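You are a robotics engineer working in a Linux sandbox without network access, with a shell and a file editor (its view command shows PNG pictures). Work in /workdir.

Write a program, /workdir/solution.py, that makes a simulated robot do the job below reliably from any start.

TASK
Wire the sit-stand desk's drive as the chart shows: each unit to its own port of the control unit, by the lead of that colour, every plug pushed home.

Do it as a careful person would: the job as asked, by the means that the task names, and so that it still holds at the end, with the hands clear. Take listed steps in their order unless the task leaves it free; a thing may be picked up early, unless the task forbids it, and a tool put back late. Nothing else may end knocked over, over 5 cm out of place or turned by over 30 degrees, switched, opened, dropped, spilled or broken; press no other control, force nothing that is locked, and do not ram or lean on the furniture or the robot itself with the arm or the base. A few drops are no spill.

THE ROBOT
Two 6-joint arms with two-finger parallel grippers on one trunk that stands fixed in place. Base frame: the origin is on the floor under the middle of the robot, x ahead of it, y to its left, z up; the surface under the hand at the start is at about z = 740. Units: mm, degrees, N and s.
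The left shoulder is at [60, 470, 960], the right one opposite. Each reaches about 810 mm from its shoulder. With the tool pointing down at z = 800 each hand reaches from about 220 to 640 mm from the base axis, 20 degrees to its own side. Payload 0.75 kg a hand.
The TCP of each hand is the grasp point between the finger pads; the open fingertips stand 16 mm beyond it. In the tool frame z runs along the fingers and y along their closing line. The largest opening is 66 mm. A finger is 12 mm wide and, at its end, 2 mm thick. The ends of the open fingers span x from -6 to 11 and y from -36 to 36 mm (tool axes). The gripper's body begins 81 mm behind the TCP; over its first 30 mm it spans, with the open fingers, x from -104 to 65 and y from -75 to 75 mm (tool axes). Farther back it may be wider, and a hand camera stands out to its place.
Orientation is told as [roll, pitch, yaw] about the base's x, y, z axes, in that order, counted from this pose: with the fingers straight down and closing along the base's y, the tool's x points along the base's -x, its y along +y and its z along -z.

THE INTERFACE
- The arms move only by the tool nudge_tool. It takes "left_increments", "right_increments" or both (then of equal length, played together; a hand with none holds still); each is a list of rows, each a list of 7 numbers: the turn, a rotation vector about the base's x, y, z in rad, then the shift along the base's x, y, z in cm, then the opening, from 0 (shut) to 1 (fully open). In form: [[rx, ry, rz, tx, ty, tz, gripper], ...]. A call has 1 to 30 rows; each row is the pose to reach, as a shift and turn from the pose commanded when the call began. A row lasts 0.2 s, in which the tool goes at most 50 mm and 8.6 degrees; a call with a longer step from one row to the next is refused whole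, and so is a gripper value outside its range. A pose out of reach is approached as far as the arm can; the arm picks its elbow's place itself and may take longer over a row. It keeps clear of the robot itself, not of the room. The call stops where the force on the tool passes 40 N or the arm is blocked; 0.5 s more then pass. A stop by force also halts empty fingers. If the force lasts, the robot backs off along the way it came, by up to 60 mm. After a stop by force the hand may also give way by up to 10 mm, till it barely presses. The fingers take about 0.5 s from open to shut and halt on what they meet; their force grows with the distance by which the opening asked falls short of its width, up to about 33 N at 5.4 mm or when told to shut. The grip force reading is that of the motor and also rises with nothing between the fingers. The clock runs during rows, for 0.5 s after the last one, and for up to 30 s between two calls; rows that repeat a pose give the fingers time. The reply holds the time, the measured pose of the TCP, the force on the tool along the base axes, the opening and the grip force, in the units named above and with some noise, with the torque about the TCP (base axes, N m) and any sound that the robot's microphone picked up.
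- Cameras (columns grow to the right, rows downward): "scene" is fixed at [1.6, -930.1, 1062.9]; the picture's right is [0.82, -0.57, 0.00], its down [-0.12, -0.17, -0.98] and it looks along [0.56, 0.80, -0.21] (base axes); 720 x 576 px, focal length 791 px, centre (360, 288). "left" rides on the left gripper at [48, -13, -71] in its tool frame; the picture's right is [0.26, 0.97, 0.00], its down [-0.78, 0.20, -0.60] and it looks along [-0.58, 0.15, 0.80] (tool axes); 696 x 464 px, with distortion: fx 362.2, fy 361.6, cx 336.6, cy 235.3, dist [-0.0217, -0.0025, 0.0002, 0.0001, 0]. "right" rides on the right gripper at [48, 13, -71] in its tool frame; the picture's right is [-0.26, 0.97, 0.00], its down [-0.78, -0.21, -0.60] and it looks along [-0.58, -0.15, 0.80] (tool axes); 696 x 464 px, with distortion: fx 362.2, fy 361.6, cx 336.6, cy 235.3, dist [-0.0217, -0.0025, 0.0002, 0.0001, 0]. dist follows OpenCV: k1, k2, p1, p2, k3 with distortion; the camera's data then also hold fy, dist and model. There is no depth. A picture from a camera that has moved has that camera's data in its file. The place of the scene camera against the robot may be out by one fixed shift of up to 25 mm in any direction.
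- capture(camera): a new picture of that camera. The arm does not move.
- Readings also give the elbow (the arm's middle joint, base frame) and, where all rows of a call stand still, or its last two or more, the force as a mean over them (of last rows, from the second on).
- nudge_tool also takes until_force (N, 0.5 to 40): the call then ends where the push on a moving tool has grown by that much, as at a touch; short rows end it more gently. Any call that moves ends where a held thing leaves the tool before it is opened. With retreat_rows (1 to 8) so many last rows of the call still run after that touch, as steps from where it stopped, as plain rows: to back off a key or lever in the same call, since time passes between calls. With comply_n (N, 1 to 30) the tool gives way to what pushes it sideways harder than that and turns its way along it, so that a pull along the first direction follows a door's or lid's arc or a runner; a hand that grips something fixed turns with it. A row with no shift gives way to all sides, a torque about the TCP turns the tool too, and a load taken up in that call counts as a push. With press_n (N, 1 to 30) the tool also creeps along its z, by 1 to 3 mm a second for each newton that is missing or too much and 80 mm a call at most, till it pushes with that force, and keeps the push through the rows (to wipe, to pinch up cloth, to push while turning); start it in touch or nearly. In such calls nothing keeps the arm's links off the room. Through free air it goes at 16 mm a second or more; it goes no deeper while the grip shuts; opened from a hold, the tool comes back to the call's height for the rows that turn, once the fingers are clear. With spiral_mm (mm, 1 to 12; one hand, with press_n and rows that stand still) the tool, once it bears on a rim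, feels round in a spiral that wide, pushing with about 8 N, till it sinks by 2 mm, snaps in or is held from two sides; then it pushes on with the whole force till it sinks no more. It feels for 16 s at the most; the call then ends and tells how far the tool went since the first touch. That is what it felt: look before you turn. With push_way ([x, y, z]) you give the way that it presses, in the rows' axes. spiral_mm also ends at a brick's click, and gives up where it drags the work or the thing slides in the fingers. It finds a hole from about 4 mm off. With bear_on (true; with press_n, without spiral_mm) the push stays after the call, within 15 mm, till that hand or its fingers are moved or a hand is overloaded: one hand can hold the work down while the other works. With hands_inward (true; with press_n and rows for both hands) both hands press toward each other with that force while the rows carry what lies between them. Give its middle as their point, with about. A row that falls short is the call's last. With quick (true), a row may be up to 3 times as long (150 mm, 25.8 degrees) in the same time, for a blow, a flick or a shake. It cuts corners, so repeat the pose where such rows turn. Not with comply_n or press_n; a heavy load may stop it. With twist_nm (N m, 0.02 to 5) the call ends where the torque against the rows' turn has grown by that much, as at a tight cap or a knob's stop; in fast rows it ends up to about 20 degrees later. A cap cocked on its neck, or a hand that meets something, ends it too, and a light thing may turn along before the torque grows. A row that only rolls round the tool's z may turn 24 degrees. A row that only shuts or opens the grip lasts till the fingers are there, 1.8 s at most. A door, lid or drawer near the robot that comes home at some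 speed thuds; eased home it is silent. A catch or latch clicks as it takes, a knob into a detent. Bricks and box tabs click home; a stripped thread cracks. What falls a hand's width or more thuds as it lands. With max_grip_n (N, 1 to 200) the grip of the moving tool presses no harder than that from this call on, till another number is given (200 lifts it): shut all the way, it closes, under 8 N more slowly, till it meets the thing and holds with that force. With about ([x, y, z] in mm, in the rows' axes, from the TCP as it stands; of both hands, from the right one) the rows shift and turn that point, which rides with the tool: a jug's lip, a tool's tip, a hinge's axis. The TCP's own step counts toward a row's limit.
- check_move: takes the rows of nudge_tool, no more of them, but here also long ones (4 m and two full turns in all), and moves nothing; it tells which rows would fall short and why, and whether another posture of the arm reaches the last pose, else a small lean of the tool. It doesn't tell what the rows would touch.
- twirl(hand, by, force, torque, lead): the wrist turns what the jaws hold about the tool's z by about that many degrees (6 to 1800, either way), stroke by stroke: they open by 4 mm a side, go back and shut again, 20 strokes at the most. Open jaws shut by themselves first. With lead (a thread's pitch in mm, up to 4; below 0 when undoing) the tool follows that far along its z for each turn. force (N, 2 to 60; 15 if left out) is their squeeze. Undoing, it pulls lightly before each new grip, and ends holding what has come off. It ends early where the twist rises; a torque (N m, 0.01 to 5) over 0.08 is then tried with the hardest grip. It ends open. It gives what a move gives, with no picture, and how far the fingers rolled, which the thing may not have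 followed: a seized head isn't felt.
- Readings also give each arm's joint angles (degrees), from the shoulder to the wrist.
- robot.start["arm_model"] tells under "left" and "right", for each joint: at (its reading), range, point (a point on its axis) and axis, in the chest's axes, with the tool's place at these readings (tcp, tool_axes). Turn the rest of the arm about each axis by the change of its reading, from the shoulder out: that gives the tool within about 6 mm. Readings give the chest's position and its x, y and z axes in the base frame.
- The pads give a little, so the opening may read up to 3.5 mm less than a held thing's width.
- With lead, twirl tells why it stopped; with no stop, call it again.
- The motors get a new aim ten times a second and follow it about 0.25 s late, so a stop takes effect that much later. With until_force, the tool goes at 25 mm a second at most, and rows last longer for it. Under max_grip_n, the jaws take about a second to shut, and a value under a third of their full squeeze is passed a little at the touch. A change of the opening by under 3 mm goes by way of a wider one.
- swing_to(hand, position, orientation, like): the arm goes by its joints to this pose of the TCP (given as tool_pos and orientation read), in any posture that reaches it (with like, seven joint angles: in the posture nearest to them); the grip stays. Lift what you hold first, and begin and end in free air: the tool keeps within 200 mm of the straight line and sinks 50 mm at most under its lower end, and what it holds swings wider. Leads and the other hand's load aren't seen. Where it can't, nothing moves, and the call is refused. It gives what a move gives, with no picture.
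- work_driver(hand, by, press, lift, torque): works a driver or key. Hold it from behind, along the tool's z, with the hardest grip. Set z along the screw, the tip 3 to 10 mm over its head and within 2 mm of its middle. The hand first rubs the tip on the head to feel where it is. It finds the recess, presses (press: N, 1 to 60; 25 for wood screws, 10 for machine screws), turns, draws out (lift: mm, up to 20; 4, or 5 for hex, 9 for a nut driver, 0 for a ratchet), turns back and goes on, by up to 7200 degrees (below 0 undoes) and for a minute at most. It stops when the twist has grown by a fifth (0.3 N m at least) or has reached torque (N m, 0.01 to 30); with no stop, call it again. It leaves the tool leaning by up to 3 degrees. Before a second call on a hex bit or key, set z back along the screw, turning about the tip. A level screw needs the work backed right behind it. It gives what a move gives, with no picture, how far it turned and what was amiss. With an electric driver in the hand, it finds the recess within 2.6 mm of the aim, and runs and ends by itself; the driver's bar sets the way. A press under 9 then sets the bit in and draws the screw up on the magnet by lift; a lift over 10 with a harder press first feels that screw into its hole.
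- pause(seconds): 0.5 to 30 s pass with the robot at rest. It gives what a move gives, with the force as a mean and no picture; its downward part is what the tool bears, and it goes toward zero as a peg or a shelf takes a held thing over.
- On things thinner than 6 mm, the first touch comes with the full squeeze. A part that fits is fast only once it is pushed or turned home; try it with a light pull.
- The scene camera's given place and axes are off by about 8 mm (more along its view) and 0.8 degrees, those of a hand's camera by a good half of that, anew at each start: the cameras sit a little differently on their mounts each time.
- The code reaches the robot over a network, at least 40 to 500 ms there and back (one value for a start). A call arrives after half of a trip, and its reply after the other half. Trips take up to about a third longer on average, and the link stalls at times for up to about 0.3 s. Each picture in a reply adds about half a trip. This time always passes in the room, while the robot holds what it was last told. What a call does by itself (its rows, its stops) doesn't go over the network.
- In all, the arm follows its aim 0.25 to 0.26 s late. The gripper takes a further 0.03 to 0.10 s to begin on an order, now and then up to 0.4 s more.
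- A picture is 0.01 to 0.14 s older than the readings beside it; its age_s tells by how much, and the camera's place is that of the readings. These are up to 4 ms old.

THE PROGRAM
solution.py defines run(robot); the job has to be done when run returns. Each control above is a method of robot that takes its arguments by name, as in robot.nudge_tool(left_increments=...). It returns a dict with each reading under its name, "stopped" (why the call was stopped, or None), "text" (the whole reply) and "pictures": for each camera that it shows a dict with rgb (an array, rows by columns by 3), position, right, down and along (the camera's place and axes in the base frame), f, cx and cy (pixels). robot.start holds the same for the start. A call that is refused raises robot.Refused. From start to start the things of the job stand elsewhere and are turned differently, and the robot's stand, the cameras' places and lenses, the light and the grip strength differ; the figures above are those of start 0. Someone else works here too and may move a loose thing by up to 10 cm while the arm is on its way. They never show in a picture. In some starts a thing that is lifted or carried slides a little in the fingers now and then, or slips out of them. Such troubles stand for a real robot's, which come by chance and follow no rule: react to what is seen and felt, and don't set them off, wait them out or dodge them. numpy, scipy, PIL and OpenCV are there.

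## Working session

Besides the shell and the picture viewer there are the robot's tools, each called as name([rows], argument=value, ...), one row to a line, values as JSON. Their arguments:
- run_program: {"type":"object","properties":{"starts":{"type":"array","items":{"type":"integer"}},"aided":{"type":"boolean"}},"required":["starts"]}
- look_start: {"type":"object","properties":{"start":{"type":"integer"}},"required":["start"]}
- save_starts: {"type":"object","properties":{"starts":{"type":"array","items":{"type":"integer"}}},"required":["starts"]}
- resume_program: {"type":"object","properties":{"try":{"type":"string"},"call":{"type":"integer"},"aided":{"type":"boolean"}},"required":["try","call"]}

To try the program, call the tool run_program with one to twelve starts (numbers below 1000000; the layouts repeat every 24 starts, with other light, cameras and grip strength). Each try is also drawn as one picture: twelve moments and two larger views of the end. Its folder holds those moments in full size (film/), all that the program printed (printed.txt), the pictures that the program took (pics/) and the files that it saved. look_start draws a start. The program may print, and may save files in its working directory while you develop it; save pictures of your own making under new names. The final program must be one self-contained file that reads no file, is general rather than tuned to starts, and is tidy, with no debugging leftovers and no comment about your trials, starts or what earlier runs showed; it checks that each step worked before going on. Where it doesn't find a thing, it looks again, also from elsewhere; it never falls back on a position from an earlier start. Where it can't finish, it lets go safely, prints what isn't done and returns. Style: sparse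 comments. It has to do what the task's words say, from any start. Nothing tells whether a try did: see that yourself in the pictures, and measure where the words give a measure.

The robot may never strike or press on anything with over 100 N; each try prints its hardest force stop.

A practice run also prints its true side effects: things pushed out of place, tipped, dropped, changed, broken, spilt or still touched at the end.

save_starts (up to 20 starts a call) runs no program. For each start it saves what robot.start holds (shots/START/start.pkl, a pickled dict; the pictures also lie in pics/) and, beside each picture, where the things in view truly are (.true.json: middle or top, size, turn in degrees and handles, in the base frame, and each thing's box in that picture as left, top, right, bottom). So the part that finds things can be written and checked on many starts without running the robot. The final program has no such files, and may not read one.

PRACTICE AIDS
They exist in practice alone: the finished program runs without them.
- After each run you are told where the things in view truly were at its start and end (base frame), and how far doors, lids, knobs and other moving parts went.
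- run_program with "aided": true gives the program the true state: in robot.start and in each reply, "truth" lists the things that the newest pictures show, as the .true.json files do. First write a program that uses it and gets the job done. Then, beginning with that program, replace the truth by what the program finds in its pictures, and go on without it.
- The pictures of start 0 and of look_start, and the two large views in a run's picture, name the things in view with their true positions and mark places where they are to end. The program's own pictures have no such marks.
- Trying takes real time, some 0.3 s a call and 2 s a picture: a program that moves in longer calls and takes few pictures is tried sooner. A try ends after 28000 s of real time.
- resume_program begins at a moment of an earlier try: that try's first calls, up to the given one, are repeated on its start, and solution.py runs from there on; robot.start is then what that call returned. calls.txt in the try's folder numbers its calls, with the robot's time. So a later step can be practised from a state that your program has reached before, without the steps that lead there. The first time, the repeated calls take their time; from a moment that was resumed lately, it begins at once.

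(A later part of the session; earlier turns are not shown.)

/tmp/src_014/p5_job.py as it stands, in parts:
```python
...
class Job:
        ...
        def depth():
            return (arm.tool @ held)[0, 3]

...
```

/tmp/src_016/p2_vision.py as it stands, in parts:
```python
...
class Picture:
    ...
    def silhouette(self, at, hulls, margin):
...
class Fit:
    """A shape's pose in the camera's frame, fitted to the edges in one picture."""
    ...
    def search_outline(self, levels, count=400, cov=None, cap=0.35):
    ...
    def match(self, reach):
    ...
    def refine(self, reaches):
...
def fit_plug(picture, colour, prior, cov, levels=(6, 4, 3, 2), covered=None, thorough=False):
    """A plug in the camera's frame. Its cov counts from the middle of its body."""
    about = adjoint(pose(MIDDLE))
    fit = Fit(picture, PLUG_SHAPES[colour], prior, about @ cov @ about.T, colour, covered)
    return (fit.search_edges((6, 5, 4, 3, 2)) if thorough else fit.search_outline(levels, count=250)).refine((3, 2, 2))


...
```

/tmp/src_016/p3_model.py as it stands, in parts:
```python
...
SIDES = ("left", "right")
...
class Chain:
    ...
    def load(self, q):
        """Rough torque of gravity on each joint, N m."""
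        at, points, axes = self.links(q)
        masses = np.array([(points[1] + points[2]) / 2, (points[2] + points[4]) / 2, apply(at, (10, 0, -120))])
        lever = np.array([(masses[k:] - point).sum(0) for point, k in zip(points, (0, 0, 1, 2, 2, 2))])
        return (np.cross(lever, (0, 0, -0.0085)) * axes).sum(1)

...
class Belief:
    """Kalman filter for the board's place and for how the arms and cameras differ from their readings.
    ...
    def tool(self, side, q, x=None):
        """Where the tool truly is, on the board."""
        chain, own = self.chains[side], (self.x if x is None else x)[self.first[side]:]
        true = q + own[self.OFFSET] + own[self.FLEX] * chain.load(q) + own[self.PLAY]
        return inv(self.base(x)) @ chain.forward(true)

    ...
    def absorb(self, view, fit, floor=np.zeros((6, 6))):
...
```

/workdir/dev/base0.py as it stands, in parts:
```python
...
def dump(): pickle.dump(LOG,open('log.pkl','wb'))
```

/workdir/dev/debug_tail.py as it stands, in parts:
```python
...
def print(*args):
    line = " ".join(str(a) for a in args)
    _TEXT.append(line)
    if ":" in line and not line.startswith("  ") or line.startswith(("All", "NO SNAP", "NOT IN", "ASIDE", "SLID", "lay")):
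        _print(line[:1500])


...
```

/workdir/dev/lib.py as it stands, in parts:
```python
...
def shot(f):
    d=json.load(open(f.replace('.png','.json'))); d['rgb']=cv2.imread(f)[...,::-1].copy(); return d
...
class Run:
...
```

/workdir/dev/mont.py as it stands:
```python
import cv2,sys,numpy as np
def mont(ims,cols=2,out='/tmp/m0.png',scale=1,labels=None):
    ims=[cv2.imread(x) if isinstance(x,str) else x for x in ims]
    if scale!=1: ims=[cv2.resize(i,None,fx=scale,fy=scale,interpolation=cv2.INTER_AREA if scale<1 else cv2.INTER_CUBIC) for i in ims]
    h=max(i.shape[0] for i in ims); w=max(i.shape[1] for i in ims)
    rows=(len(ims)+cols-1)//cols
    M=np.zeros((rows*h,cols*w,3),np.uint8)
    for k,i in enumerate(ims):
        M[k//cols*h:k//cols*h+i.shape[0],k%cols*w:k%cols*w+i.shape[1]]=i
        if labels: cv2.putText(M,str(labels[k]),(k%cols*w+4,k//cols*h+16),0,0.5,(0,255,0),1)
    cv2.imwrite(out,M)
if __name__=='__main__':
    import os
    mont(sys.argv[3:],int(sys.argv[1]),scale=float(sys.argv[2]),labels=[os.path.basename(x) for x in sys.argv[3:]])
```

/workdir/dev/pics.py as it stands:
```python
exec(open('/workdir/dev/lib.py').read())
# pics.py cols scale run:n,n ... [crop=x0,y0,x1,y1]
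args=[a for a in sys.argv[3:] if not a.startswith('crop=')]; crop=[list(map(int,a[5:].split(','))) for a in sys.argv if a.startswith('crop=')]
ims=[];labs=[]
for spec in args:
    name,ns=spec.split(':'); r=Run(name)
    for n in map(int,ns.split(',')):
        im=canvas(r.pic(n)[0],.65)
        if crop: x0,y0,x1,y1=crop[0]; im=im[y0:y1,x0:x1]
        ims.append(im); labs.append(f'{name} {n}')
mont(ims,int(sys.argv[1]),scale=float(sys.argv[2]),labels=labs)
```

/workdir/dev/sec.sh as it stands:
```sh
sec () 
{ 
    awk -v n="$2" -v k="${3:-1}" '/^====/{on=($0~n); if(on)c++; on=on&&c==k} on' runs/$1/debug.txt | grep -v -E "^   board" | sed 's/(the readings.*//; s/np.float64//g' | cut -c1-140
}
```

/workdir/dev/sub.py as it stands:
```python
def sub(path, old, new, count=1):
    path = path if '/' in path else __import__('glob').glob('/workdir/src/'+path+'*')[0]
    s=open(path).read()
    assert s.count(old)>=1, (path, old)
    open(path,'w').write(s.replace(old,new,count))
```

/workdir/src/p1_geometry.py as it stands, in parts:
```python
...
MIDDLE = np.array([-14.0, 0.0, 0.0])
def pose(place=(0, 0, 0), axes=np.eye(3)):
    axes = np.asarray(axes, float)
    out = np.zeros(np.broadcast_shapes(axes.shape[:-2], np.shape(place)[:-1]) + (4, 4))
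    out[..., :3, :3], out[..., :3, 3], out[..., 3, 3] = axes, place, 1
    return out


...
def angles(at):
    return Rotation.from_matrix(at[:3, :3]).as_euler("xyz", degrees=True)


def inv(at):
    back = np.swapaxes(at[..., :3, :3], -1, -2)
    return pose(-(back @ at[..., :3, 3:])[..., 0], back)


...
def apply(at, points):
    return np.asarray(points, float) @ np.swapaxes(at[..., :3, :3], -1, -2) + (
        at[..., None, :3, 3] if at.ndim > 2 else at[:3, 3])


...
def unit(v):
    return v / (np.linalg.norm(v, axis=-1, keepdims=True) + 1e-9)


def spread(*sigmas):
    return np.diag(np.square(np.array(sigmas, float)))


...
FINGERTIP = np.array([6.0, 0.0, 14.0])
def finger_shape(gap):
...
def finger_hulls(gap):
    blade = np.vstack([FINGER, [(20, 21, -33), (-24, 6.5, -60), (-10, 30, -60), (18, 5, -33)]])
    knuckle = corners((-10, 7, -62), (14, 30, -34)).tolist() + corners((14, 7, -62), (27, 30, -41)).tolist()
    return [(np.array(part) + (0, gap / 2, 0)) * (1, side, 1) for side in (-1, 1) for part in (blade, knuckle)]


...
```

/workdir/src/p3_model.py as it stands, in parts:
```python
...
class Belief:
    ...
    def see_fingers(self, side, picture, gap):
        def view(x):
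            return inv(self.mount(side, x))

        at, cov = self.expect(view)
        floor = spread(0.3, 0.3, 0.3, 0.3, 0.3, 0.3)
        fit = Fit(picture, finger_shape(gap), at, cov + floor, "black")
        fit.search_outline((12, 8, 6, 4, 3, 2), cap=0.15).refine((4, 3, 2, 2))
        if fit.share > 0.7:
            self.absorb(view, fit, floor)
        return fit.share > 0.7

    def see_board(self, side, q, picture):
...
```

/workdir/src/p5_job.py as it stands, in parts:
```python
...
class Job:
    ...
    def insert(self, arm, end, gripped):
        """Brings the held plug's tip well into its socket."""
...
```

```bash
cd /workdir && . dev/sec.sh && grep -nE "^====|ASIDE|^lay|NOT IN|NO SNAP|SLID|^[A-Za-z0-9 ]+: |^seat USB|^gap|^found|pic" runs/017_start15/debug.txt | cut -c1-130 | awk '/====/{on=($0~"USB")} on' | head -80
```

```text
58:==== USB white right 30 True False [-17.8    0.    13.02]
59:   [pic 14] call 74 right
61:gap 16.1 offset [ 0.21  1.58  2.43  0.19 -0.08  0.08]
62:lay [-100.  -165.     5.3]
63:   [pic 15] call 87 right
64:found 6.5 [-50.19 -96.56   4.3 ] [ 0.47 -0.6  -6.12]
195:==== USB white right 30 True False [-17.8    0.    13.02]
196:   [pic 39] call 298 right
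198:gap 16.2 offset [-0.61 -0.02 -0.06  0.08  0.05  0.37]
199:   [pic 40] call 308 right
201:   [pic 41] call 313 right
213:   [pic 42] call 329 right
214:seat USB False [0.24 0.32 0.38 0.33] 0.21 80 [-4.61 -0.18 -0.36  0.08 -0.64  0.39]
236:NO SNAP
237:   [pic 43] call 358 right
238:seat USB False [0.23 0.28 0.39 0.41] 0.34 61 [-5.59  1.41 -0.4  -1.32  5.51 -7.67]
258:NO SNAP
259:   [pic 44] call 385 right
260:seat USB False [0.27 0.35 0.38 0.41] 0.32 74 [-5.57  1.57 -0.48 -0.88  7.19 -5.99]
273:NO SNAP
274:   [pic 45] call 406 right
276:seat USB False [0.27 0.42 0.41 0.34] 0.26 81 [-2.06 -0.4  -0.06  0.24 -0.76  0.51]
277:==== USB white right 30 True True [-17.8    0.    13.02]
278:   [pic 46] call 411 right
279:gap 0.0 offset [-0.31 -0.7  -0.16 -0.1   0.05 -0.31]
280:USB: the fingers missed it
281:   [pic 47] call 421 right
282:   [pic 48] call 423 right
283:   [pic 49] call 425 right
284:   [pic 50] call 427 right
285:   [pic 51] call 430 left
287:   [pic 52] call 432 left
289:   [pic 53] call 434 left
290:   [pic 54] call 436 left
297:   [pic 55] call 438 left
298:found 0.2 [-57.32 379.4    4.9 ] [ 0.62 -0.38  5.67]
478:==== USB white right 30 True True [-17.8    0.    16.22]
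479:   [pic 89] call 737 right
480:gap 0.0 offset [-1.43  0.36 -0.14 -0.23  0.22  0.37]
481:USB: the fingers missed it
482:   [pic 90] call 747 right
483:   [pic 91] call 749 right
484:   [pic 92] call 751 right
485:   [pic 93] call 754 left
486:   [pic 94] call 756 left
487:   [pic 95] call 758 left
488:   [pic 96] call 760 left
489:   [pic 97] call 762 left
490:   [pic 98] call 764 left
491:   [pic 99] call 767 right
492:   [pic 100] call 769 right
493:   [pic 101] call 771 right
495:   [pic 102] call 773 right
496:found 4.9 [-14.46 -28.27   5.39] [-0.02  0.16 -4.09]
497:==== USB white right 45 False False [-40.66   0.    13.05]
498:   [pic 103] call 777 right
500:gap 15.7 offset [-0.58  1.16  0.42  0.13  0.12  0.06]
501:USB: the fingers missed it
502:   [pic 104] call 787 right
503:found 1.3 [-15.82 -26.96   5.43] [-5.52  1.15 -2.73]
504:==== USB white right 40 False False [-39.4   0.   13.1]
505:   [pic 105] call 791 right
507:gap 15.3 offset [-0.2  -0.53  0.25 -0.13 -0.12  0.05]
508:USB: the fingers missed it
509:   [pic 106] call 801 right
510:found 4.5 [-12.94 -25.4    4.78] [ 1.37  0.9  -0.6 ]
511:==== USB white right 45 False False [-40.66   0.    13.05]
512:   [pic 107] call 805 right
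514:gap 5.6 offset [-1.13  1.13  2.05 -0.1  -0.16  0.01]
515:lay [-100.  -150.     5.3]
516:   [pic 108] call 818 right
517:found 24.3 [-103.44 -126.49    3.81] [ 0.62  2.72 -2.08]
518:   [pic 109] call 820 right
519:found 1.2 [-103.75 -127.64    4.09] [-0.12  2.75 -2.22]
520:==== USB white right 30 True False [-17.8    0.    13.02]
521:   [pic 110] call 824 right
523:gap 15.6 offset [ 0.29  0.92  0.37  0.05 -0.16  0.04]
524:   [pic 111] call 834 right
526:   [pic 112] call 839 right
539:   [pic 113] call 856 right
```

```bash
cd /workdir && python3 - <<'EOF'
import sys; sys.path.insert(0,'/workdir/dev')
from sub import sub
sub('p3','''        if fit.share > 0.7:
            self.absorb(view, fit, floor)
        return fit.share > 0.7
''','''        if fit.share > 0.84:
            self.absorb(view, fit, floor)
        return fit.share > 0.84
''')
EOF
. dev/sec.sh; sec 017_start15 USB 2 | head -24;  sed -n '520,541p' runs/017_start15/debug.txt | cut -c1-130; python3 dev/pics.py 3 0.7 017_start15:39,40,41,42,110,111,112,113,107 && cp /tmp/m0.png /tmp/a.png
```

```text
==== USB white right 30 True False [-17.8    0.    13.02]
   [pic 39] call 298 right
follow 0.61 [-0.34 -1.06  1.2   2.18 -0.72  0.59]
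gap 16.2 offset [-0.61 -0.02 -0.06  0.08  0.05  0.37]
   [pic 40] call 308 right
check 0.63 [-0.29 -1.12  0.16  0.03  1.23 -0.16] 0.59 [-1.38 -0.72  0.51  0.03  3.69 -0.03]
   [pic 41] call 313 right
check 0.63 [-0.21 -1.11  0.14  0.08  1.35 -0.04] 0.68 [-3.2  -0.37  1.24  0.02  3.55 -0.23]
-8 [-19.46  -0.12   0.18  -0.1    0.13   0.27] [-11.5 -14.7   2.5]
-5 [-17.27   0.56  -0.11   0.16   0.02   0.01] [-10.4 -13.2   4.4]
-2 [-12.53  -0.27  -0.05  -0.11  -0.17   0.05] [-11.  -14.    3.1]
push 0.0 [-10.26   0.2    0.04  -0.19  -0.18   0.09] [-11.5 -14.8   2.6]
push 0.0 [-7.47  0.54  1.13 -0.2  -0.16 -0.02] [-10.9 -13.7   2.4]
push 0.0 [-5.11  1.36  0.86 -0.13 -0.05  0.01] [-13.  -15.6   2.9]
push 0.0 [-5.16  1.93 -0.59 -0.3   0.15 -0.2 ] [-16.  -17.4   5.1]
push 3.5 [-4.92  1.75 -1.08 -0.29  0.34 -0.09] [-5.7  3.2  3.9]
push 7.0 [-4.92  2.01 -1.39 -0.3   0.35  0.11] [-19.3 -10.6   4.1]
push 10.5 [-4.71  1.74 -1.19 -0.49  0.36  0.3 ] [-29.9 -15.7   2.9]
   [pic 42] call 329 right
seat USB False [0.24 0.32 0.38 0.33] 0.21 80 [-4.61 -0.18 -0.36  0.08 -0.64  0.39]
behind [-6.12  1.18  0.33  0.04 -0.05 -0.11] [-12.3 -15.5   3. ] 10.0
push 0.0 [-2.95  1.37  0.01  0.04 -0.05 -0.12] [-12.  -15.4   3. ]
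push 0.0 [-0.17  0.75  0.99  0.05 -0.05 -0.12] [-13.2 -14.4   2.1]
push 0.0 [ 1.63  0.91  1.37  0.03 -0.04 -0.04] [-12.7 -15.4   3.1]
==== USB white right 30 True False [-17.8    0.    13.02]
   [pic 110] call 824 right
follow 0.62 [-0.43  0.06  1.12  2.31 -0.44  0.89]
gap 15.6 offset [ 0.29  0.92  0.37  0.05 -0.16  0.04]
   [pic 111] call 834 right
check 0.68 [-0.39 -0.96  0.37  0.01  1.01  0.03] 0.66 [-4.19 -0.02  1.71  0.08  4.41 -0.4 ]
   [pic 112] call 839 right
check 0.75 [-0.37 -0.96  0.36  0.03  1.02  0.08] 0.71 [-4.38 -0.01  1.83  0.08  3.89 -0.34]
-8 [-20.18  -0.95   0.54   0.01  -0.05   0.12] [-11.  -14.1   2.8]
-5 [-16.46   0.14   1.15   0.09  -0.14   0.06] [-11.3 -14.3   3.5]
-2 [-13.7    0.42   0.01   0.    -0.05   0.1 ] [-11.6 -15.1   2.8]
push 0.0 [-11.3   -0.53   0.37   0.07  -0.04   0.14] [-10.8 -14.2   4.6]
push 0.0 [-9.61  0.21  0.38 -0.01 -0.05  0.08] [-7.6 -8.7  2.8]
push 0.0 [-7.71  0.21  0.66  0.08 -0.04  0.03] [-12.5 -15.1   2.8]
push 0.0 [-6.1  -0.08  0.44  0.06 -0.03  0.02] [-12.4 -14.8   2.8]
push 0.0 [-5.42  1.1   0.11  0.06  0.07  0.01] [-12.1 -15.7   3.7]
push 3.5 [-5.06  1.35  0.08 -0.28  0.26 -0.1 ] [-4.1  3.2  4.7]
push 7.0 [-4.75  1.68 -1.01 -0.11  0.17  0.1 ] [-2.3 12.7  1.5]
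push 10.5 [-4.55  1.21 -1.22 -0.2   0.18  0.25] [-6.3 13.4  0.6]
   [pic 113] call 856 right
seat USB False [0.37 0.33 0.37 0.4 ] 0.32 61 [-5.61  1.56 -0.55 -1.03  7.09 -7.41]
behind [-6.92  0.05  0.35  0.08  0.06 -0.18] [-10.9 -14.    3. ] 9.6
```

View /tmp/a.png

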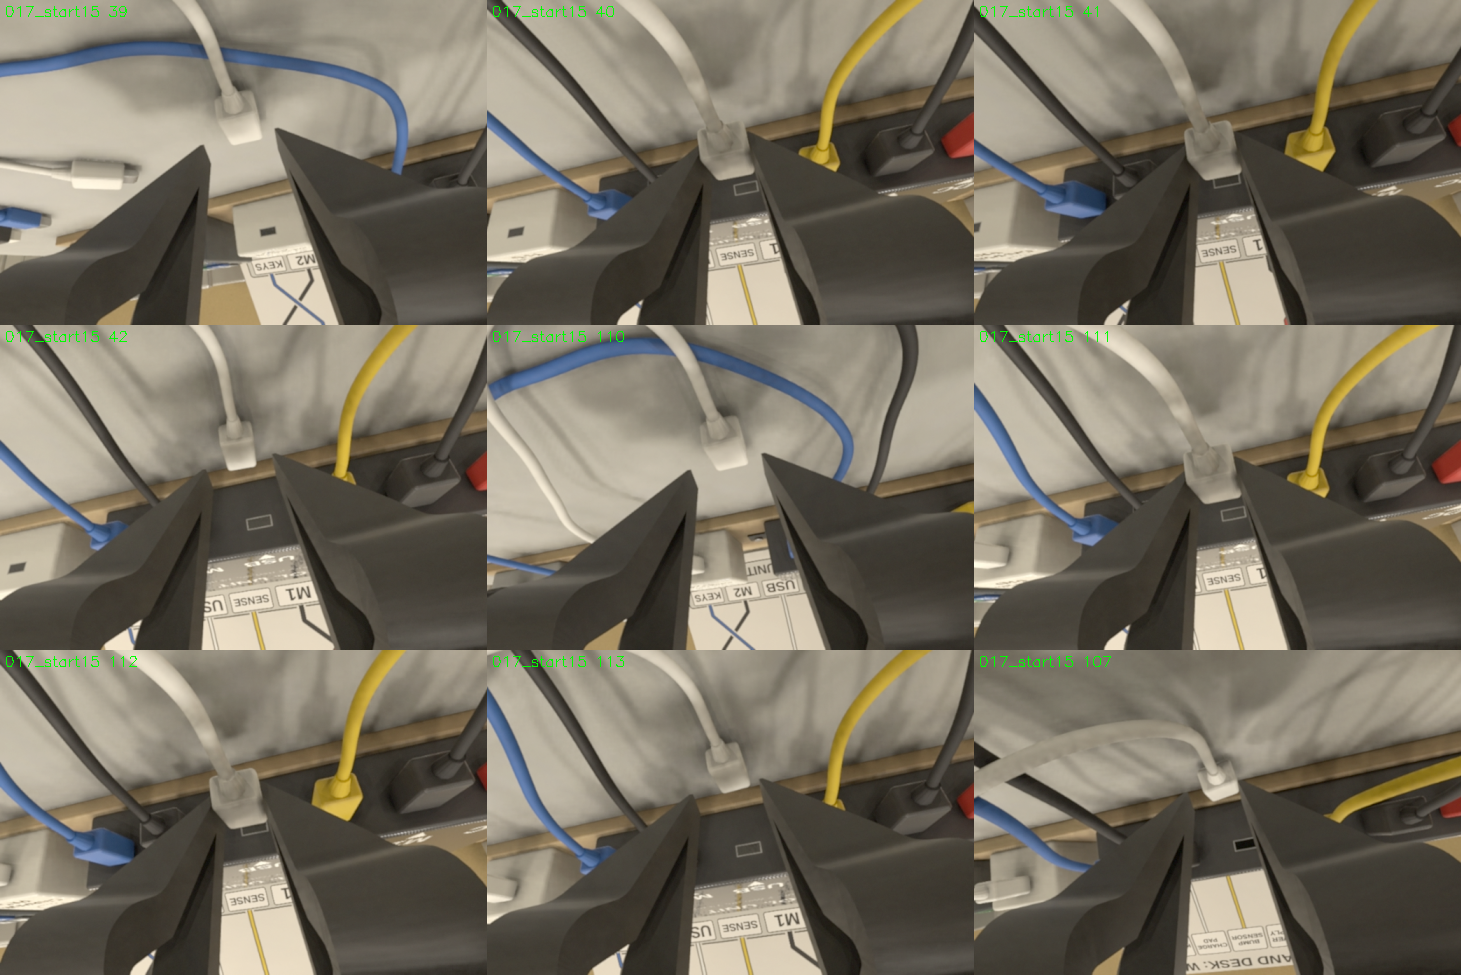

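```bash
cd /workdir && cat > dev/t_depth.py <<'EOF'
exec(open('/workdir/dev/lib.py').read())
import re
def nums(s): return [float(x) for x in re.findall(r'-?\d+\.?\d*(?:e-?\d+)?',s)]
def cases(pattern='01[567]_*'):
    for d in sorted(glob.glob('/workdir/runs/'+pattern)):
        name=os.path.basename(d); L=open(d+'/debug.txt').read().split('\n'); head=None;pic=None
        i=0
        while i<len(L):
            l=L[i]
            if l.startswith('===='): head=l; slid=False; pics=[]
            if l.startswith('   [pic'): pic=int(l.split()[1][:-1])
            if l=='SLID': slid=True
            if l.startswith('check'): chk=nums(l); cp=pic; last=L[i+1]=='SLID'
            if l.startswith('-8 '):
                P=[];j=i+3
                while L[j].startswith(('push','   !!')):
                    if L[j].startswith('push'): P.append(nums(L[j])[:7])
                    j+=1
                P=np.array(P); stall=[p[1] for p,q in zip(P,P[1:]) if q[0]>p[0]]
                m=re.match(r'==== (.*) (\w+) (left|right) (\d+)',head)
                yield dict(run=name,end=m[1],colour=m[2],side=m[3],lean=int(m[4]),pic=cp,chk=np.array(chk),slid=slid,last=last,stall=stall,notin=L[j]=='NOT IN',P=P)
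            i+=1
if __name__=='__main__':
    C=[c for c in cases() if not c['notin'] and not c['slid'] and c['run'] not in('017_start13','017_start16')]
    for side in SIDES:
        for lo,hi in ((0,16),(16,50)):
            X=np.array([(c['chk'][2],c['chk'][1],c['chk'][8],next(s for s in c['stall'] if s>-6.5)) for c in C if c['side']==side and lo<c['lean']<=hi and any(s>-6.5 for s in c['stall'])])
            print(side,lo,hi,len(X),'mean',X.mean(0),'sd',X.std(0),'corr',np.corrcoef(X.T)[3,:3])
    A=list(cases()); print(len(A),'notin',sum(c['notin'] for c in A))
    for c in A:
        if c['notin'] and not(c['side']=='left' and c['run'] in('017_start13','017_start16')): print(c['run'],c['end'],c['side'],c['lean'],c['pic'],c['chk'][[0,1,2,3,5,7,8,9,10,12]],c['slid'],c['last'],c['P'][-1,1:4])
EOF
python3 dev/t_depth.py
```

```text
left 0 16 46 mean [ 0.49 -0.59 -0.8  -4.79] sd [0.17 0.51 0.59 0.83] corr [ 0.07 -0.11 -0.03]
left 16 50 16 mean [ 0.66 -0.81 -1.92 -5.01] sd [0.13 0.32 1.13 1.19] corr [0.13 0.49 0.27]
right 0 16 87 mean [-0.48 -0.64 -1.11 -4.93] sd [0.22 0.45 0.64 0.88] corr [-0.34 -0.16  0.1 ]
right 16 50 14 mean [-0.54 -0.55 -1.6  -5.19] sd [0.28 0.36 1.12 0.92] corr [ 0.35 -0.27  0.06]
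268 notin 25
015_start3 M1 right 15 21 [ 0.74 -0.43 -0.9   0.4  -0.8   0.74 -0.54 -0.93  0.51 -0.89] False False [-9.1   0.55  0.95]
015_start8 bump sensor left 35 36 [ 0.65  0.21  0.1  -0.06 -0.14  0.77 -0.34 -0.01  0.18  0.14] True False [-11.3   -1.68  -1.31]
015_start8 KEYS right 15 76 [ 0.75 -0.53 -0.37  0.54 -0.36  0.73 -0.95 -0.26  0.9  -0.31] False False [-13.68   4.74   0.32]
015_start8 KEYS right 15 78 [ 0.77 -0.58 -0.39  0.57 -0.34  0.76 -1.11 -0.27  1.02 -0.06] False False [-11.83   3.64   1.75]
015_start9 KEYS right 15 17 [ 0.84 -0.38 -0.51  0.92 -0.45  0.86 -0.57 -0.46  1.08 -0.32] False False [-11.57   2.02   0.61]
015_start9 M1 right 25 55 [ 0.66 -0.99 -0.28  0.65 -0.96  0.74 -1.95 -0.62  1.23 -0.47] False False [-9.01  1.42  0.75]
015_start9 SENSE left 45 64 [ 0.6  -1.06  0.91  1.03 -1.07  0.7  -4.29  0.11  1.7  -0.22] False False [-8.89 -3.44  0.99]
016_start10 M2 right 15 32 [ 0.62 -0.84 -0.88  0.38 -0.71  0.55 -1.8  -0.47  1.25 -2.46] False False [-8.47 -0.29 -0.29]
016_start10 M2 right 15 34 [ 0.61 -0.92 -0.87  0.46 -0.96  0.59 -1.75 -0.55  1.22 -2.44] False False [-8.55  1.23 -0.57]
016_start10 bump sensor left 15 82 [ 0.74 -0.23  0.25  1.09 -0.79  0.81 -0.47  0.15  1.31 -0.69] False False [-11.24  -1.5   -0.54]
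016_start10 bump sensor left 15 84 [ 0.81  0.02  0.01  0.04 -0.18  0.82  0.06  0.02  0.01 -0.26] True False [-11.45  -1.33  -1.33]
017_start13 right column right 9 78 [ 0.77 -0.01 -0.05 -0.01 -0.39  0.81  0.04 -0.04  0.03 -1.01] True False [-19.07  -0.52   0.28]
017_start13 right column right 9 80 [ 0.81 -0.04  0.02  0.07 -0.05  0.85 -0.04  0.03  0.08 -0.12] True False [-19.9   -0.77  -0.39]
017_start13 right column right 9 82 [ 0.78 -0.04  0.04  0.06 -0.08  0.82 -0.03  0.04  0.05 -0.14] True False [-20.35  -0.27   0.82]
017_start17 DC right 40 10 [ 0.77 -0.06 -0.04  0.02 -0.04  0.75 -0.25  0.01  0.06  0.04] True False [-6.12 -0.45  0.17]
017_start17 power supply left 15 58 [ 0.81 -0.75  0.38  0.19 -0.38  0.81 -0.88  0.34  0.31 -0.35] False False [-6.42  0.99 -0.79]
017_start18 bump sensor left 30 80 [ 0.49  0.43  1.05  0.96  0.99  0.56 -1.5   0.68  1.83  3.19] False False [-9.37 -0.98 -1.69]
017_start20 SENSE right 35 39 [ 0.68 -0.79 -0.8   0.87 -0.55  0.79 -3.09 -0.24  1.75 -0.19] False False [-10.56   1.33  -0.06]
017_start20 SENSE right 35 41 [ 0.68 -0.79 -0.83  0.9  -0.58  0.69 -3.27 -0.22  1.83 -0.21] False False [-10.46   1.52  -0.66]
```

```bash
cd /workdir && cat > dev/t_depth2.py <<'EOF'
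exec(open('/workdir/dev/t_depth.py').read().split("if __name__")[0])
out=[];runs={}
for c in cases():
    if c['side']=='left' and c['run'] in('017_start13','017_start16') or c['slid']: continue
    r=runs.setdefault(c['run'],None) or Run(c['run']); runs={c['run']:r}
    pic,p=r.pic(c['pic']); tool=inv(p['mount']); held=p['held'][1]; prior=tool@held; sign=1 if c['side']=='left' else -1
    near=pic.silhouette(tool,finger_hulls(p['gap'])[2*(sign<0):][:2],1)
    los=unit(inv(prior)[:3,3]-MIDDLE); rows=[]
    for d in np.arange(-3,8.1,1):
        f=fit_plug(pic,c['colour'],prior@pose(d*los),spread(.5,.5,.5,.5,2,.6)-np.pad(np.outer(los,los),(0,3))*.24,covered=near,levels=(4,3,2))
        m=apply(inv(prior)@f.at,MIDDLE)-MIDDLE
        w=f.shape.rows[f.rows,15]
        rows.append((d,f.share,f.score,*m,angles(inv(prior)@f.at)[1]))
    c['rows']=np.array(rows); c['los']=los; out.append(c)
pickle.dump(out,open('/tmp/depth.pkl','wb'))
EOF
time python3 dev/t_depth2.py; cat > /tmp/d3.py <<'EOF'
import pickle,numpy as np
np.set_printoptions(suppress=True,precision=2,linewidth=200)
C=pickle.load(open('/tmp/depth.pkl','rb'))
for col in ('black','red','yellow','blue','white'):
  for side in ('left','right'):
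    S=[c for c in C if c['colour']==col and c['side']==side and not c['notin']]
    if not S: continue
    R=np.array([c['rows'] for c in S]); sg=1 if side=='left' else -1
    best=R[:,:,1].argmax(1); y=R[np.arange(len(S)),best,4]*sg
    print(col,side,len(S),'share',R[:,:,1].mean(0),'best d',np.median(R[0,best,0]),R[0,best,0].std().round(1),'y',np.median(y).round(2),y.std().round(2),'y@0',(R[:,3,4]*sg).mean().round(2),(R[:,3,4]*sg).std().round(2))
for c in C:
    if c['notin'] or (c['run']=='017_start15' and c['end']=='USB'):
        sg=1 if c['side']=='left' else -1
        print(c['run'],c['end'],c['side'],c['lean'],c['rows'][:,1],'y@0',(c['rows'][3,4]*sg).round(2))
EOF
python3 /tmp/d3.py
```

```text
black left 18 share [0.5  0.52 0.56 0.64 0.68 0.63 0.62 0.61 0.55 0.45 0.47 0.42] best d 1.0 1.6 y 0.28 0.38 y@0 0.57 0.16
black right 45 share [0.5  0.51 0.56 0.6  0.64 0.62 0.59 0.55 0.49 0.47 0.45 0.46] best d 1.0 1.6 y 0.43 0.41 y@0 0.64 0.27
red left 25 share [0.62 0.62 0.61 0.71 0.78 0.73 0.7  0.71 0.69 0.63 0.58 0.54] best d 2.0 1.6 y 0.32 0.39 y@0 0.64 0.16
red right 10 share [0.63 0.63 0.65 0.72 0.74 0.72 0.68 0.7  0.69 0.64 0.64 0.59] best d 1.5 1.8 y 0.34 0.44 y@0 0.6 0.23
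yellow left 21 share [0.64 0.63 0.64 0.67 0.68 0.68 0.65 0.63 0.61 0.61 0.59 0.55] best d 2.0 2.7 y 0.44 0.49 y@0 0.85 0.22
yellow right 8 share [0.7  0.66 0.63 0.68 0.76 0.77 0.74 0.68 0.67 0.67 0.61 0.6 ] best d 3.0 1.7 y 0.09 0.34 y@0 0.81 0.24
blue right 33 share [0.66 0.66 0.64 0.67 0.75 0.75 0.69 0.66 0.62 0.59 0.54 0.49] best d 2.0 1.2 y 0.36 0.3 y@0 0.7 0.17
white right 30 share [0.52 0.52 0.54 0.55 0.58 0.62 0.65 0.63 0.64 0.64 0.59 0.53] best d 4.0 1.3 y -0.26 0.32 y@0 0.64 0.24
015_start3 M1 right 15 [0.47 0.62 0.72 0.79 0.71 0.61 0.48 0.51 0.53 0.55 0.56 0.56] y@0 0.78
015_start8 KEYS right 15 [0.64 0.63 0.67 0.72 0.77 0.73 0.74 0.72 0.7  0.74 0.7  0.67] y@0 0.62
015_start8 KEYS right 15 [0.59 0.59 0.64 0.77 0.77 0.76 0.76 0.75 0.69 0.71 0.72 0.65] y@0 0.57
015_start9 KEYS right 15 [0.74 0.7  0.65 0.71 0.86 0.77 0.63 0.62 0.62 0.55 0.52 0.5 ] y@0 0.66
015_start9 M1 right 25 [0.45 0.46 0.58 0.58 0.68 0.66 0.57 0.61 0.51 0.58 0.51 0.53] y@0 0.59
015_start9 SENSE left 45 [0.71 0.7  0.7  0.64 0.67 0.66 0.63 0.68 0.71 0.71 0.69 0.82] y@0 1.25
016_start10 M2 right 15 [0.31 0.32 0.37 0.65 0.58 0.43 0.42 0.42 0.35 0.41 0.43 0.35] y@0 0.96
016_start10 M2 right 15 [0.34 0.31 0.59 0.7  0.56 0.63 0.46 0.43 0.33 0.48 0.41 0.34] y@0 0.96
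016_start10 bump sensor left 15 [0.75 0.76 0.61 0.71 0.79 0.82 0.72 0.5  0.51 0.41 0.48 0.49] y@0 0.35
017_start15 USB right 30 [0.52 0.67 0.65 0.68 0.58 0.54 0.62 0.68 0.67 0.68 0.65 0.57] y@0 1.21
017_start15 USB right 30 [0.52 0.61 0.63 0.75 0.7  0.54 0.55 0.66 0.76 0.72 0.71 0.71] y@0 1.1
017_start17 power supply left 15 [0.7  0.6  0.67 0.78 0.79 0.75 0.71 0.74 0.75 0.63 0.62 0.58] y@0 0.52
017_start18 bump sensor left 30 [0.56 0.63 0.64 0.5  0.63 0.55 0.53 0.61 0.61 0.56 0.52 0.53] y@0 1.12
017_start20 SENSE right 35 [0.73 0.74 0.66 0.65 0.69 0.74 0.77 0.7  0.67 0.74 0.7  0.56] y@0 1.11
017_start20 SENSE right 35 [0.73 0.71 0.7  0.64 0.7  0.71 0.69 0.72 0.62 0.63 0.66 0.61] y@0 1.17
real	2m18.997s
user	2m16.663s
sys	0m1.279s
```

```bash
cd /workdir && cat > /tmp/d4.py <<'EOF'
exec(open('/workdir/dev/lib.py').read())
C=pickle.load(open('/tmp/depth.pkl','rb')); rows=[]
for run in sorted({c['run'] for c in C}):
    r=Run(run); st=r.LOG[0][2]|{'pictures':{s:shot(r.dir+f'/pics/000_{s}.png') for s in SIDES}}
    for side in SIDES:
        S=[c for c in C if c['run']==run and c['side']==side]; sg=1 if side=='left' else -1
        if not S: continue
        given=Belief(st).given[side]; fits=[]
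        for p in [p for p in r.PICS if p['side']==side and p['gap']>60][1:6]:
            pic=r.pic(p['n'])[0]; pic.covered[:]=0
            f=Fit(pic,finger_shape(p['gap']),inv(p['mount']),spread(1,1,1,1,1,1),'black').search_outline((4,3,2),cap=.15).refine((3,2,2))
            if f.share>.85: fits.append(apply(f.at,FINGERTIP))
        tip=np.median(fits,0)
        dy=[]
        for c in S:
            p=r.by[c['pic']]; e=apply(p['mount'],tip)-FINGERTIP; c['dy']=sg*e[1]; c['e']=e; dy.append(sg*e[1])
        y=np.array([sg*c['rows'][3,4] for c in S]); rows.append((np.median(y),np.median(dy),y.std()))
        print(run,side,np.median(y).round(2),np.median(dy).round(2),y)
rows=np.array(rows); print(rows.mean(0),rows.std(0),(rows[:,0]-rows[:,1]).std(),np.corrcoef(rows.T)[0,1])
pickle.dump(C,open('/tmp/depth.pkl','wb'))
EOF
python3 /tmp/d4.py | tail -22
```

```text
016_start11 right 0.6 0.17 [0.19 0.59 0.61 0.8  0.54 0.88]
016_start12 left 0.49 -0.03 [0.37 0.52 0.57 0.45 0.35 0.79]
016_start12 right 0.34 -0.17 [0.54 0.25 0.34]
016_start8 left 0.57 0.05 [0.52 0.57 0.98]
016_start8 right 0.55 -0.02 [0.39 0.43 0.54 0.65 0.58 0.48 0.81 0.57]
016_start9 left 0.87 -0.03 [0.87 1.17 0.61 0.63 0.94]
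016_start9 right 0.65 -0.01 [0.46 0.84 0.65]
017_start13 right 0.7 -0.01 [0.74 0.71 0.63 0.69]
017_start14 left 0.7 0.02 [0.7  0.53 0.89]
017_start14 right 0.92 0.05 [0.85 0.86 1.02 0.98 0.71 1.01]
017_start15 left 0.85 -0.02 [0.79 1.14 0.85 0.73 0.99]
017_start15 right 0.66 -0.08 [0.66 0.68 1.21 0.61 0.41 0.46 1.1 ]
017_start16 right 0.35 -0.09 [0.25 0.44 0.27 0.35 0.35 0.08 0.43]
017_start17 left 0.53 -0.01 [0.52 0.53 0.5  0.76]
017_start17 right 0.85 -0.03 [0.98 0.85 0.92 0.66 0.56]
017_start18 left 0.73 0.01 [0.73 0.63 1.12]
017_start18 right 0.76 0.03 [0.62 0.59 0.82 1.05 0.77 0.84 0.76 0.43]
017_start19 left 0.44 -0.02 [0.44]
017_start19 right 0.72 -0.01 [0.7  0.7  0.74 0.65 0.74 0.76]
017_start20 left 0.56 0.14 [0.48 0.64]
017_start20 right 1.02 0.05 [0.98 1.15 0.76 1.02 1.11 1.17 1.14 0.83 1.08 0.89 0.69]
[ 0.65 -0.02  0.16] [0.16 0.08 0.07] 0.1508122613909298 0.3184422184426755
```

```bash
cd /workdir && sed -n '38,47p' src/p1_geometry.py; cat > /tmp/d5.py <<'EOF'
import pickle,numpy as np
np.set_printoptions(suppress=True,precision=2,linewidth=200)
C=pickle.load(open('/tmp/depth.pkl','rb'))
for side in ('left','right'):
    sg=1 if side=='left' else -1; X=[]
    for c in C:
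        if c['side']!=side or c['notin']: continue
        P=c['P']; k=np.nonzero((P[:,1]>-5.8)&(P[:,0]<=3.5))[0]; h=np.nonzero(P[:,0]>=7)[0]
        if len(k) and len(h) and P[h[0],1]<-1.5: X.append((sg*c['rows'][3,4],sg*P[k,2].mean(),P[k,3].mean(),P[h[0],1],c['chk'][1],c['chk'][3]))
    X=np.array(X); print(side,len(X),X.mean(0),X.std(0),np.corrcoef(X.T)[0]); 
    for lo,hi in((0,.5),(.5,.7),(.7,.9),(.9,2)):
        m=(X[:,0]>lo)&(X[:,0]<=hi); print('  ',lo,hi,m.sum(),X[m].mean(0))
EOF
python3 /tmp/d5.py
```

```text
# colour: body (length, width, height), tip (length, width, height), half size of the socket's rim
PLUGS = {
    "black": ((28, 20, 16), (11, 13.8, 9.6), (7.92, 5.63)),
    "red": ((28, 17, 13), (9, 5.5, 5.5), (3.43, 3.43)),
    "yellow": ((28, 17, 13), (11.5, 11.3, 7.6), (6.9, 4.95)),
    "blue": ((28, 17, 13), (11.5, 11.3, 7.6), (6.9, 4.95)),
    "white": ((28, 17, 13), (11, 11.5, 4.5), (7.01, 3.22)),
}
BOOT = (11.0, 4.4, 2.8)
MIDDLE = np.array([-14.0, 0.0, 0.0])
left 44 [ 0.72  0.31 -0.7  -3.49 -0.64  0.7 ] [0.22 0.29 0.33 0.57 0.5  0.5 ] [ 1.   -0.03  0.02  0.07 -0.32  0.37]
   0 0.5 9 [ 0.44  0.17 -0.66 -3.88 -0.37  0.54]
   0.5 0.7 10 [ 0.57  0.39 -0.87 -3.34 -0.44  0.45]
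   0.7 0.9 16 [ 0.78  0.36 -0.59 -3.29 -0.82  0.8 ]
   0.9 2 9 [ 1.04  0.25 -0.76 -3.61 -0.82  0.96]
right 60 [ 0.68  0.1  -0.66 -3.85 -0.58  0.79] [0.27 0.5  0.4  0.6  0.48 0.56] [ 1.    0.08  0.05  0.14 -0.12  0.  ]
   0 0.5 15 [ 0.33 -0.02 -0.67 -4.12 -0.47  0.61]
   0.5 0.7 15 [ 0.6   0.14 -0.72 -3.69 -0.49  0.88]
   0.7 0.9 19 [ 0.77  0.17 -0.68 -3.77 -0.83  0.9 ]
   0.9 2 11 [ 1.08  0.12 -0.55 -3.83 -0.4   0.74]
```

```bash
cd /workdir && . dev/sec.sh; grep -nE "^====|NO SNAP|^seat|!!" runs/017_start19/debug.txt | cut -c1-120 | grep -B3 -A3 "NO SNAP" | head -50; sec 017_start20 DC 1 | sed -n '1,50p'
```

```text
393:==== bump sensor yellow left 35 True False [-19.12   0.    13.04]
418:seat bump sensor False [0.97 1.07 1.04 0.98] 0.72 80 [-2.13  0.3  -0.17 -1.2   1.17 -0.18]
427:   !! 626 999.1 ['stopped in row 3 (left hand): the arm was blocked (hand on something outside); the commanded pose 
429:NO SNAP
431:seat bump sensor False [1.06 1.15 1.1  1.01] 0.9 61 [-1.91  0.4   0.28 -0.66 -0.01 -0.31]
434:NO SNAP
436:seat bump sensor False [1.03 1.08 0.98 1.  ] 0.73 80 [-1.8   0.33  0.6  -0.06  0.47 -0.14]
445:   !! 653 1039.2 ['stopped in row 3 (left hand): the arm was blocked (hand on something outside); the commanded pose
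447:NO SNAP
449:seat bump sensor False [1.02 1.05 0.83 0.97] 0.66 81 [-1.64  0.16  0.52  0.11  0.83  0.01]
450:==== bump sensor yellow left 35 True True [-19.12   0.    13.04]
459:seat bump sensor False [1.02 1.08 1.   1.02] 0.7 80 [-1.84  0.23  0.6   0.22  0.32  0.04]
467:   !! 692 1100.3 ['stopped in row 3 (left hand): the arm was blocked (hand on something outside); the commanded pose
469:NO SNAP
471:seat bump sensor False [1.04 1.1  1.02 1.  ] 0.76 80 [-1.86  0.38  0.56 -0.12  0.02 -0.69]
481:   !! 710 1127.1 ['stopped in row 3 (left hand): the arm was blocked (hand on something outside); the commanded pose
483:NO SNAP
485:seat bump sensor False [1.05 1.1  1.04 1.01] 0.77 80 [-1.87  0.31  0.52 -0.13  0.08 -0.24]
494:   !! 727 1152.9 ['stopped in row 3 (left hand): the arm was blocked (hand on something outside); the commanded pose
496:NO SNAP
498:seat bump sensor False [1.03 1.07 0.82 1.01] 0.75 81 [-1.62  0.13  0.56  0.06  0.78  0.24]
502:==== charge pad white right 15 True False [-13.83   0.    12.13]
523:   !! 767 1217.6 ['heard: snap']
--
527:==== bump sensor yellow left 35 True True [-19.12   0.    13.04]
536:seat bump sensor False [1.07 1.1  1.09 1.03] 0.73 80 [-1.89 -0.12  0.45  0.06 -0.03 -0.06]
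545:   !! 808 1283.2 ['stopped in row 3 (left hand): the arm was blocked (hand on something outside); the commanded pose
547:NO SNAP
549:seat bump sensor False [1.07 1.1  1.05 1.04] 0.73 80 [-1.89  0.01  0.45  0.15  0.24 -0.35]
559:   !! 826 1310.0 ['stopped in row 3 (left hand): the arm was blocked (hand on something outside); the commanded pose
561:NO SNAP
563:seat bump sensor False [1.05 1.08 1.05 1.03] 0.7 80 [-1.85  0.05  0.5   0.37  0.14 -0.23]
573:   !! 844 1336.8 ['stopped in row 3 (left hand): the arm was blocked (hand on something outside); the commanded pose
575:NO SNAP
577:seat bump sensor False [1.1  1.06 0.91 1.01] 0.83 65 [-0.01 -0.1  -0.    0.39  0.92  0.16]
579:seat left column True [1.06 0.93 0.72 0.67] 0.8 66 [-0.    0.25 -0.2   0.77  0.09 -0.91]
581:seat power supply True [1.13 1.05 0.67 0.88] 0.77 79 [-0.02 -0.07 -0.03 -0.17  0.36 -0.46]
==== DC red right 30 True False [-17.8    0.    13.02]
   [pic 8] call 20 right
follow 0.79 [-0.18 -0.37  0.81  0.82 -0.32  0.38]
gap 15.7 offset [-0.39  0.11 -0.71 -0.16 -0.09  0.1 ]
   [pic 9] call 30 right
check 0.77 [-1.   -0.65  1.02 -0.01 -0.83  0.09] 0.78 [-1.99 -0.41  1.49  0.05 -0.5  -0.03]
   [pic 10] call 35 right
check 0.76 [-0.77 -0.72  0.87 -0.03 -0.77  0.09] 0.72 [-1.72 -0.47  1.36  0.05 -0.56  0.01]
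-8 [-17.21   0.48  -0.6    0.15   0.04  -0.11] [-11.9 -19.5   3.2]
-5 [-13.48  -0.07  -0.59   0.06  -0.1    0.12] [-12.9 -19.1   3. ]
-2 [-11.02  -0.37   0.53   0.1   -0.19   0.24] [-12.4 -18.3   3. ]
push 0.0 [-9.26  0.25 -0.26  0.03 -0.09 -0.02] [-13.1 -19.5   2.9]
push 0.0 [-6.56  0.82 -0.17  0.13 -0.06 -0.01] [-13.5 -19.2   2.7]
push 0.0 [-5.72 -0.71 -1.32 -0.06  0.14 -0.19] [-13.5 -20.4   3.6]
push 3.5 [-5.23 -0.7  -0.96 -0.14  0.32 -0.18] [-9.6 -8.7 -1.8]
push 7.0 [-5.   -0.96 -0.86 -0.28  0.49  0.15] [-3.5  6.4 -4.1]
push 10.5 [-4.49 -1.02 -1.03 -0.34  0.56  0.5 ] [-17.7 -14.4  -7.7]
   [pic 11] call 50 right
seat DC False [0.53 0.67 0.79 1.11] 0.87 79 [-5.88 -1.15 -1.34 -0.82 -6.16  6.93]
behind [-8.32  0.46 -2.43  0.05 -0.01  0.22] [-10.7 -18.4   3.1] 9.7
push 0.0 [-5.76  0.81 -0.26  0.06  0.13 -0.06] [-12.  -17.7   2.5]
push 0.0 [-3.37 -0.24  0.35  0.09  0.12 -0.05] [-11.9 -18.3   3.3]
push 0.0 [-1.4  -0.31  0.83  0.12  0.13 -0.1 ] [-10.9 -15.3   3.6]
push 0.0 [0.54 0.49 0.75 0.23 0.13 0.07] [-12.3 -17.5   2.1]
push 0.0 [2.5  0.99 1.01 0.18 0.15 0.08] [-12.3 -18.7   3.5]
push 0.0 [2.7  1.   1.11 0.18 0.15 0.08] [-12.3 -16.4   3.5]
push 0.0 [2.91 1.   1.11 0.25 0.16 0.04] [-10.1 -16.7   2.5]
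push 0.0 [3.01 1.   1.11 0.25 0.16 0.03] [-10.5 -14.5   2.4]
push 0.0 [3.11 1.2  1.01 0.26 0.15 0.04] [ -9.4 -14.    2.6]
push 0.0 [3.21 1.2  1.02 0.27 0.15 0.04] [ -9.3 -13.1   3.1]
push 0.0 [3.31 1.2  0.91 0.26 0.15 0.04] [ -7.1 -10.7   2.7]
push 0.0 [3.31 1.21 0.91 0.26 0.15 0.04] [ -6.8 -11.5   2.9]
push 0.0 [3.41 1.2  0.81 0.26 0.15 0.04] [-6.9 -9.6  2.2]
push 0.0 [ 3.39  1.14  0.7   0.26  0.15 -0.05] [-6.2 -9.7  2.7]
push 0.0 [ 3.49  1.15  0.7   0.26  0.16 -0.05] [-6.2 -8.9  1.7]
push 0.0 [ 3.49  1.05  0.6   0.25  0.16 -0.05] [-5.3 -8.9  1.9]
push 0.0 [ 3.59  1.05  0.5   0.25  0.16 -0.05] [-5.3 -7.9  1. ]
push 0.0 [ 3.59  0.85  0.5   0.25  0.16 -0.06] [-5.  -7.7  1.7]
push 0.0 [ 3.69  0.84  0.4   0.25  0.16 -0.06] [-4.3 -6.8  2.5]
push 0.0 [ 3.66  0.69  0.28  0.18  0.16 -0.1 ] [-4.9 -6.6  1.9]
NO SNAP
   [pic 12] call 79 right
seat DC False [0.39 0.51 0.59 1.11] 0.9 79 [ -6.08  -1.32  -3.18   0.14 -18.14   7.44]
DC: it droops in the socket
```

```bash
cd /workdir && . dev/sec.sh; sec 017_start19 "bump" 1 | head -42; grep -E "^====|^seat DC|^DC|^gap|pic" runs/017_start20/debug.txt | cut -c1-120 | awk '/====/{on=($0~"DC")} on' | sed -n '10,32p'; python3 dev/pics.py 3 0.7 017_start20:11,12,13 017_start19:$(sec 017_start19 bump 1 | grep -oE "pic [0-9]+" | awk '{print $2}' | sed -n '3p;4p;7p' | paste -sd,) && cp /tmp/m0.png /tmp/a.png
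```

```text
==== bump sensor yellow left 35 True False [-19.12   0.    13.04]
   [pic 79] call 580 left
follow 0.72 [-1.38  1.15  0.87  0.93 -1.72  0.45]
gap 15.6 offset [-0.52  0.08  0.35  0.12  0.06 -0.08]
   [pic 80] call 590 left
check 0.53 [-0.12  0.34  0.22  0.02 -0.96  0.24] 0.7 [-1.01  0.45  0.82 -0.03 -4.93  0.5 ]
SLID
   [pic 81] call 595 left
check 0.67 [-0.07  0.18  0.03 -0.08 -0.2   0.31] 0.65 [-0.05  0.2   0.07 -0.04 -0.35  0.36]
-8 [-20.53  -0.7   -0.09  -0.04  -0.18   0.15] [-10.8  15.    3.2]
-5 [-16.99   0.27  -0.6    0.22   0.18  -0.01] [-11.2  15.3   3.2]
-2 [-15.16   0.09  -0.25   0.13   0.08   0.06] [-12.   14.1   3.8]
push 0.0 [-14.15   0.36  -0.44   0.11   0.06   0.16] [-12.1  15.4   4.2]
push 0.0 [-12.62  -0.19  -0.25   0.02  -0.12   0.11] [-10.   12.8   4.1]
push 0.0 [-10.79  -0.23   0.18   0.03  -0.14   0.12] [-14.7  17.2   3.2]
push 0.0 [-10.6   -0.16  -0.76   0.14  -0.04   0.18] [-12.2  13.4   2.6]
push 3.5 [-8.27  1.07 -1.19  0.16  0.05  0.1 ] [-6.4  3.2  0.5]
push 3.5 [-7.39  0.67 -1.18  0.09  0.33  0.37] [-14.   12.5   1.3]
push 7.0 [-5.65  0.8  -1.04  0.13  0.24 -0.12] [-19.4  15.8  -1.1]
push 7.0 [-4.06  0.59 -1.22  0.03  0.23  0.05] [-22.6  19.6  -0.5]
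push 7.0 [-3.45  0.53 -1.07  0.14  0.41  0.11] [-25.4  21.1  -0.9]
push 10.5 [-2.95  0.28 -1.18 -0.03  0.42  0.13] [-10.   -1.3  -3.8]
   [pic 82] call 614 left
seat bump sensor False [0.97 1.07 1.04 0.98] 0.72 80 [-2.13  0.3  -0.17 -1.2   1.17 -0.18]
behind [-4.64 -0.55  0.03  0.12  0.03 -0.03] [-13.1  15.3   3.2] 9.6
push 0.0 [-4.14 -0.54 -0.42  0.12  0.11  0.08] [-9.4 11.1  2.8]
push 3.5 [-3.67 -1.48 -0.4  -0.08  0.11  0.18] [-2.9 -2.9  3.4]
push 7.0 [-3.16 -0.62 -0.96 -0.14  0.32  0.25] [-12.5   2.4   1.9]
push 10.5 [-2.56 -0.96 -0.73 -0.05  0.3   0.09] [-22.5  11.4  -0.5]
push 14.0 [ 1.31  0.24  0.62 -0.4   0.12  0.21] [-11.2  -8.   -2.4]
push 14.0 [ 1.4   0.06  0.52 -0.49  0.13  0.26] [-19.4   3.9   0.7]
push 17.5 [ 1.56 -0.69  0.05 -0.84  0.23  0.26] [-20.7   0.3  -2.3]
   !! 626 999.1 ['stopped in row 3 (left hand): the arm was blocked (hand on something outside); the commanded pose is now the measured one'
push 21.0 [ 0.78  0.19  0.53 -0.68  0.23  0.36] [-11.3  15.6   1.6]
NO SNAP
   [pic 83] call 631 left
seat bump sensor False [1.06 1.15 1.1  1.01] 0.9 61 [-1.91  0.4   0.28 -0.66 -0.01 -0.31]
behind [-3.76 -1.41  2.53 -0.31 -0.16 -0.14] [-6.5  7.7  1.7] 10.4
push 0.0 [-1.19 -1.79  5.42 -0.58 -0.36 -0.08] [-11.5  14.8   3. ]
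NO SNAP
   [pic 84] call 641 left
seat bump sensor False [1.03 1.08 0.98 1.  ] 0.73 80 [-1.8   0.33  0.6  -0.06  0.47 -0.14]
DC: it droops in the socket
==== DC red right 25 True True [-16.48   0.    12.86]
   [pic 13] call 87 right
gap 16.0 offset [ 0.24  0.76  0.75 -0.06  0.17  0.31]
   [pic 14] call 102 right
seat DC False [0.48 0.56 0.61 1.11] 0.91 79 [ -6.36  -1.28  -2.47  -0.82 -15.25   8.04]
DC: it droops in the socket
   [pic 15] call 107 right
   [pic 16] call 109 right
==== DC red right 25 True True [-16.48   0.    12.86]
   [pic 96] call 779 right
gap 0.2 offset [-1.12 -0.83 -0.78 -0.11  0.01 -0.22]
DC: the fingers missed it
==== DC red right 25 True True [-16.48   0.    16.06]
   [pic 97] call 792 right
gap 0.0 offset [ 0.39  0.51  0.83  0.   -0.05  0.08]
DC: the fingers missed it
   [pic 98] call 802 right
   [pic 99] call 804 right
   [pic 100] call 806 right
   [pic 101] call 809 left
   [pic 102] call 811 left
   [pic 103] call 813 left
```

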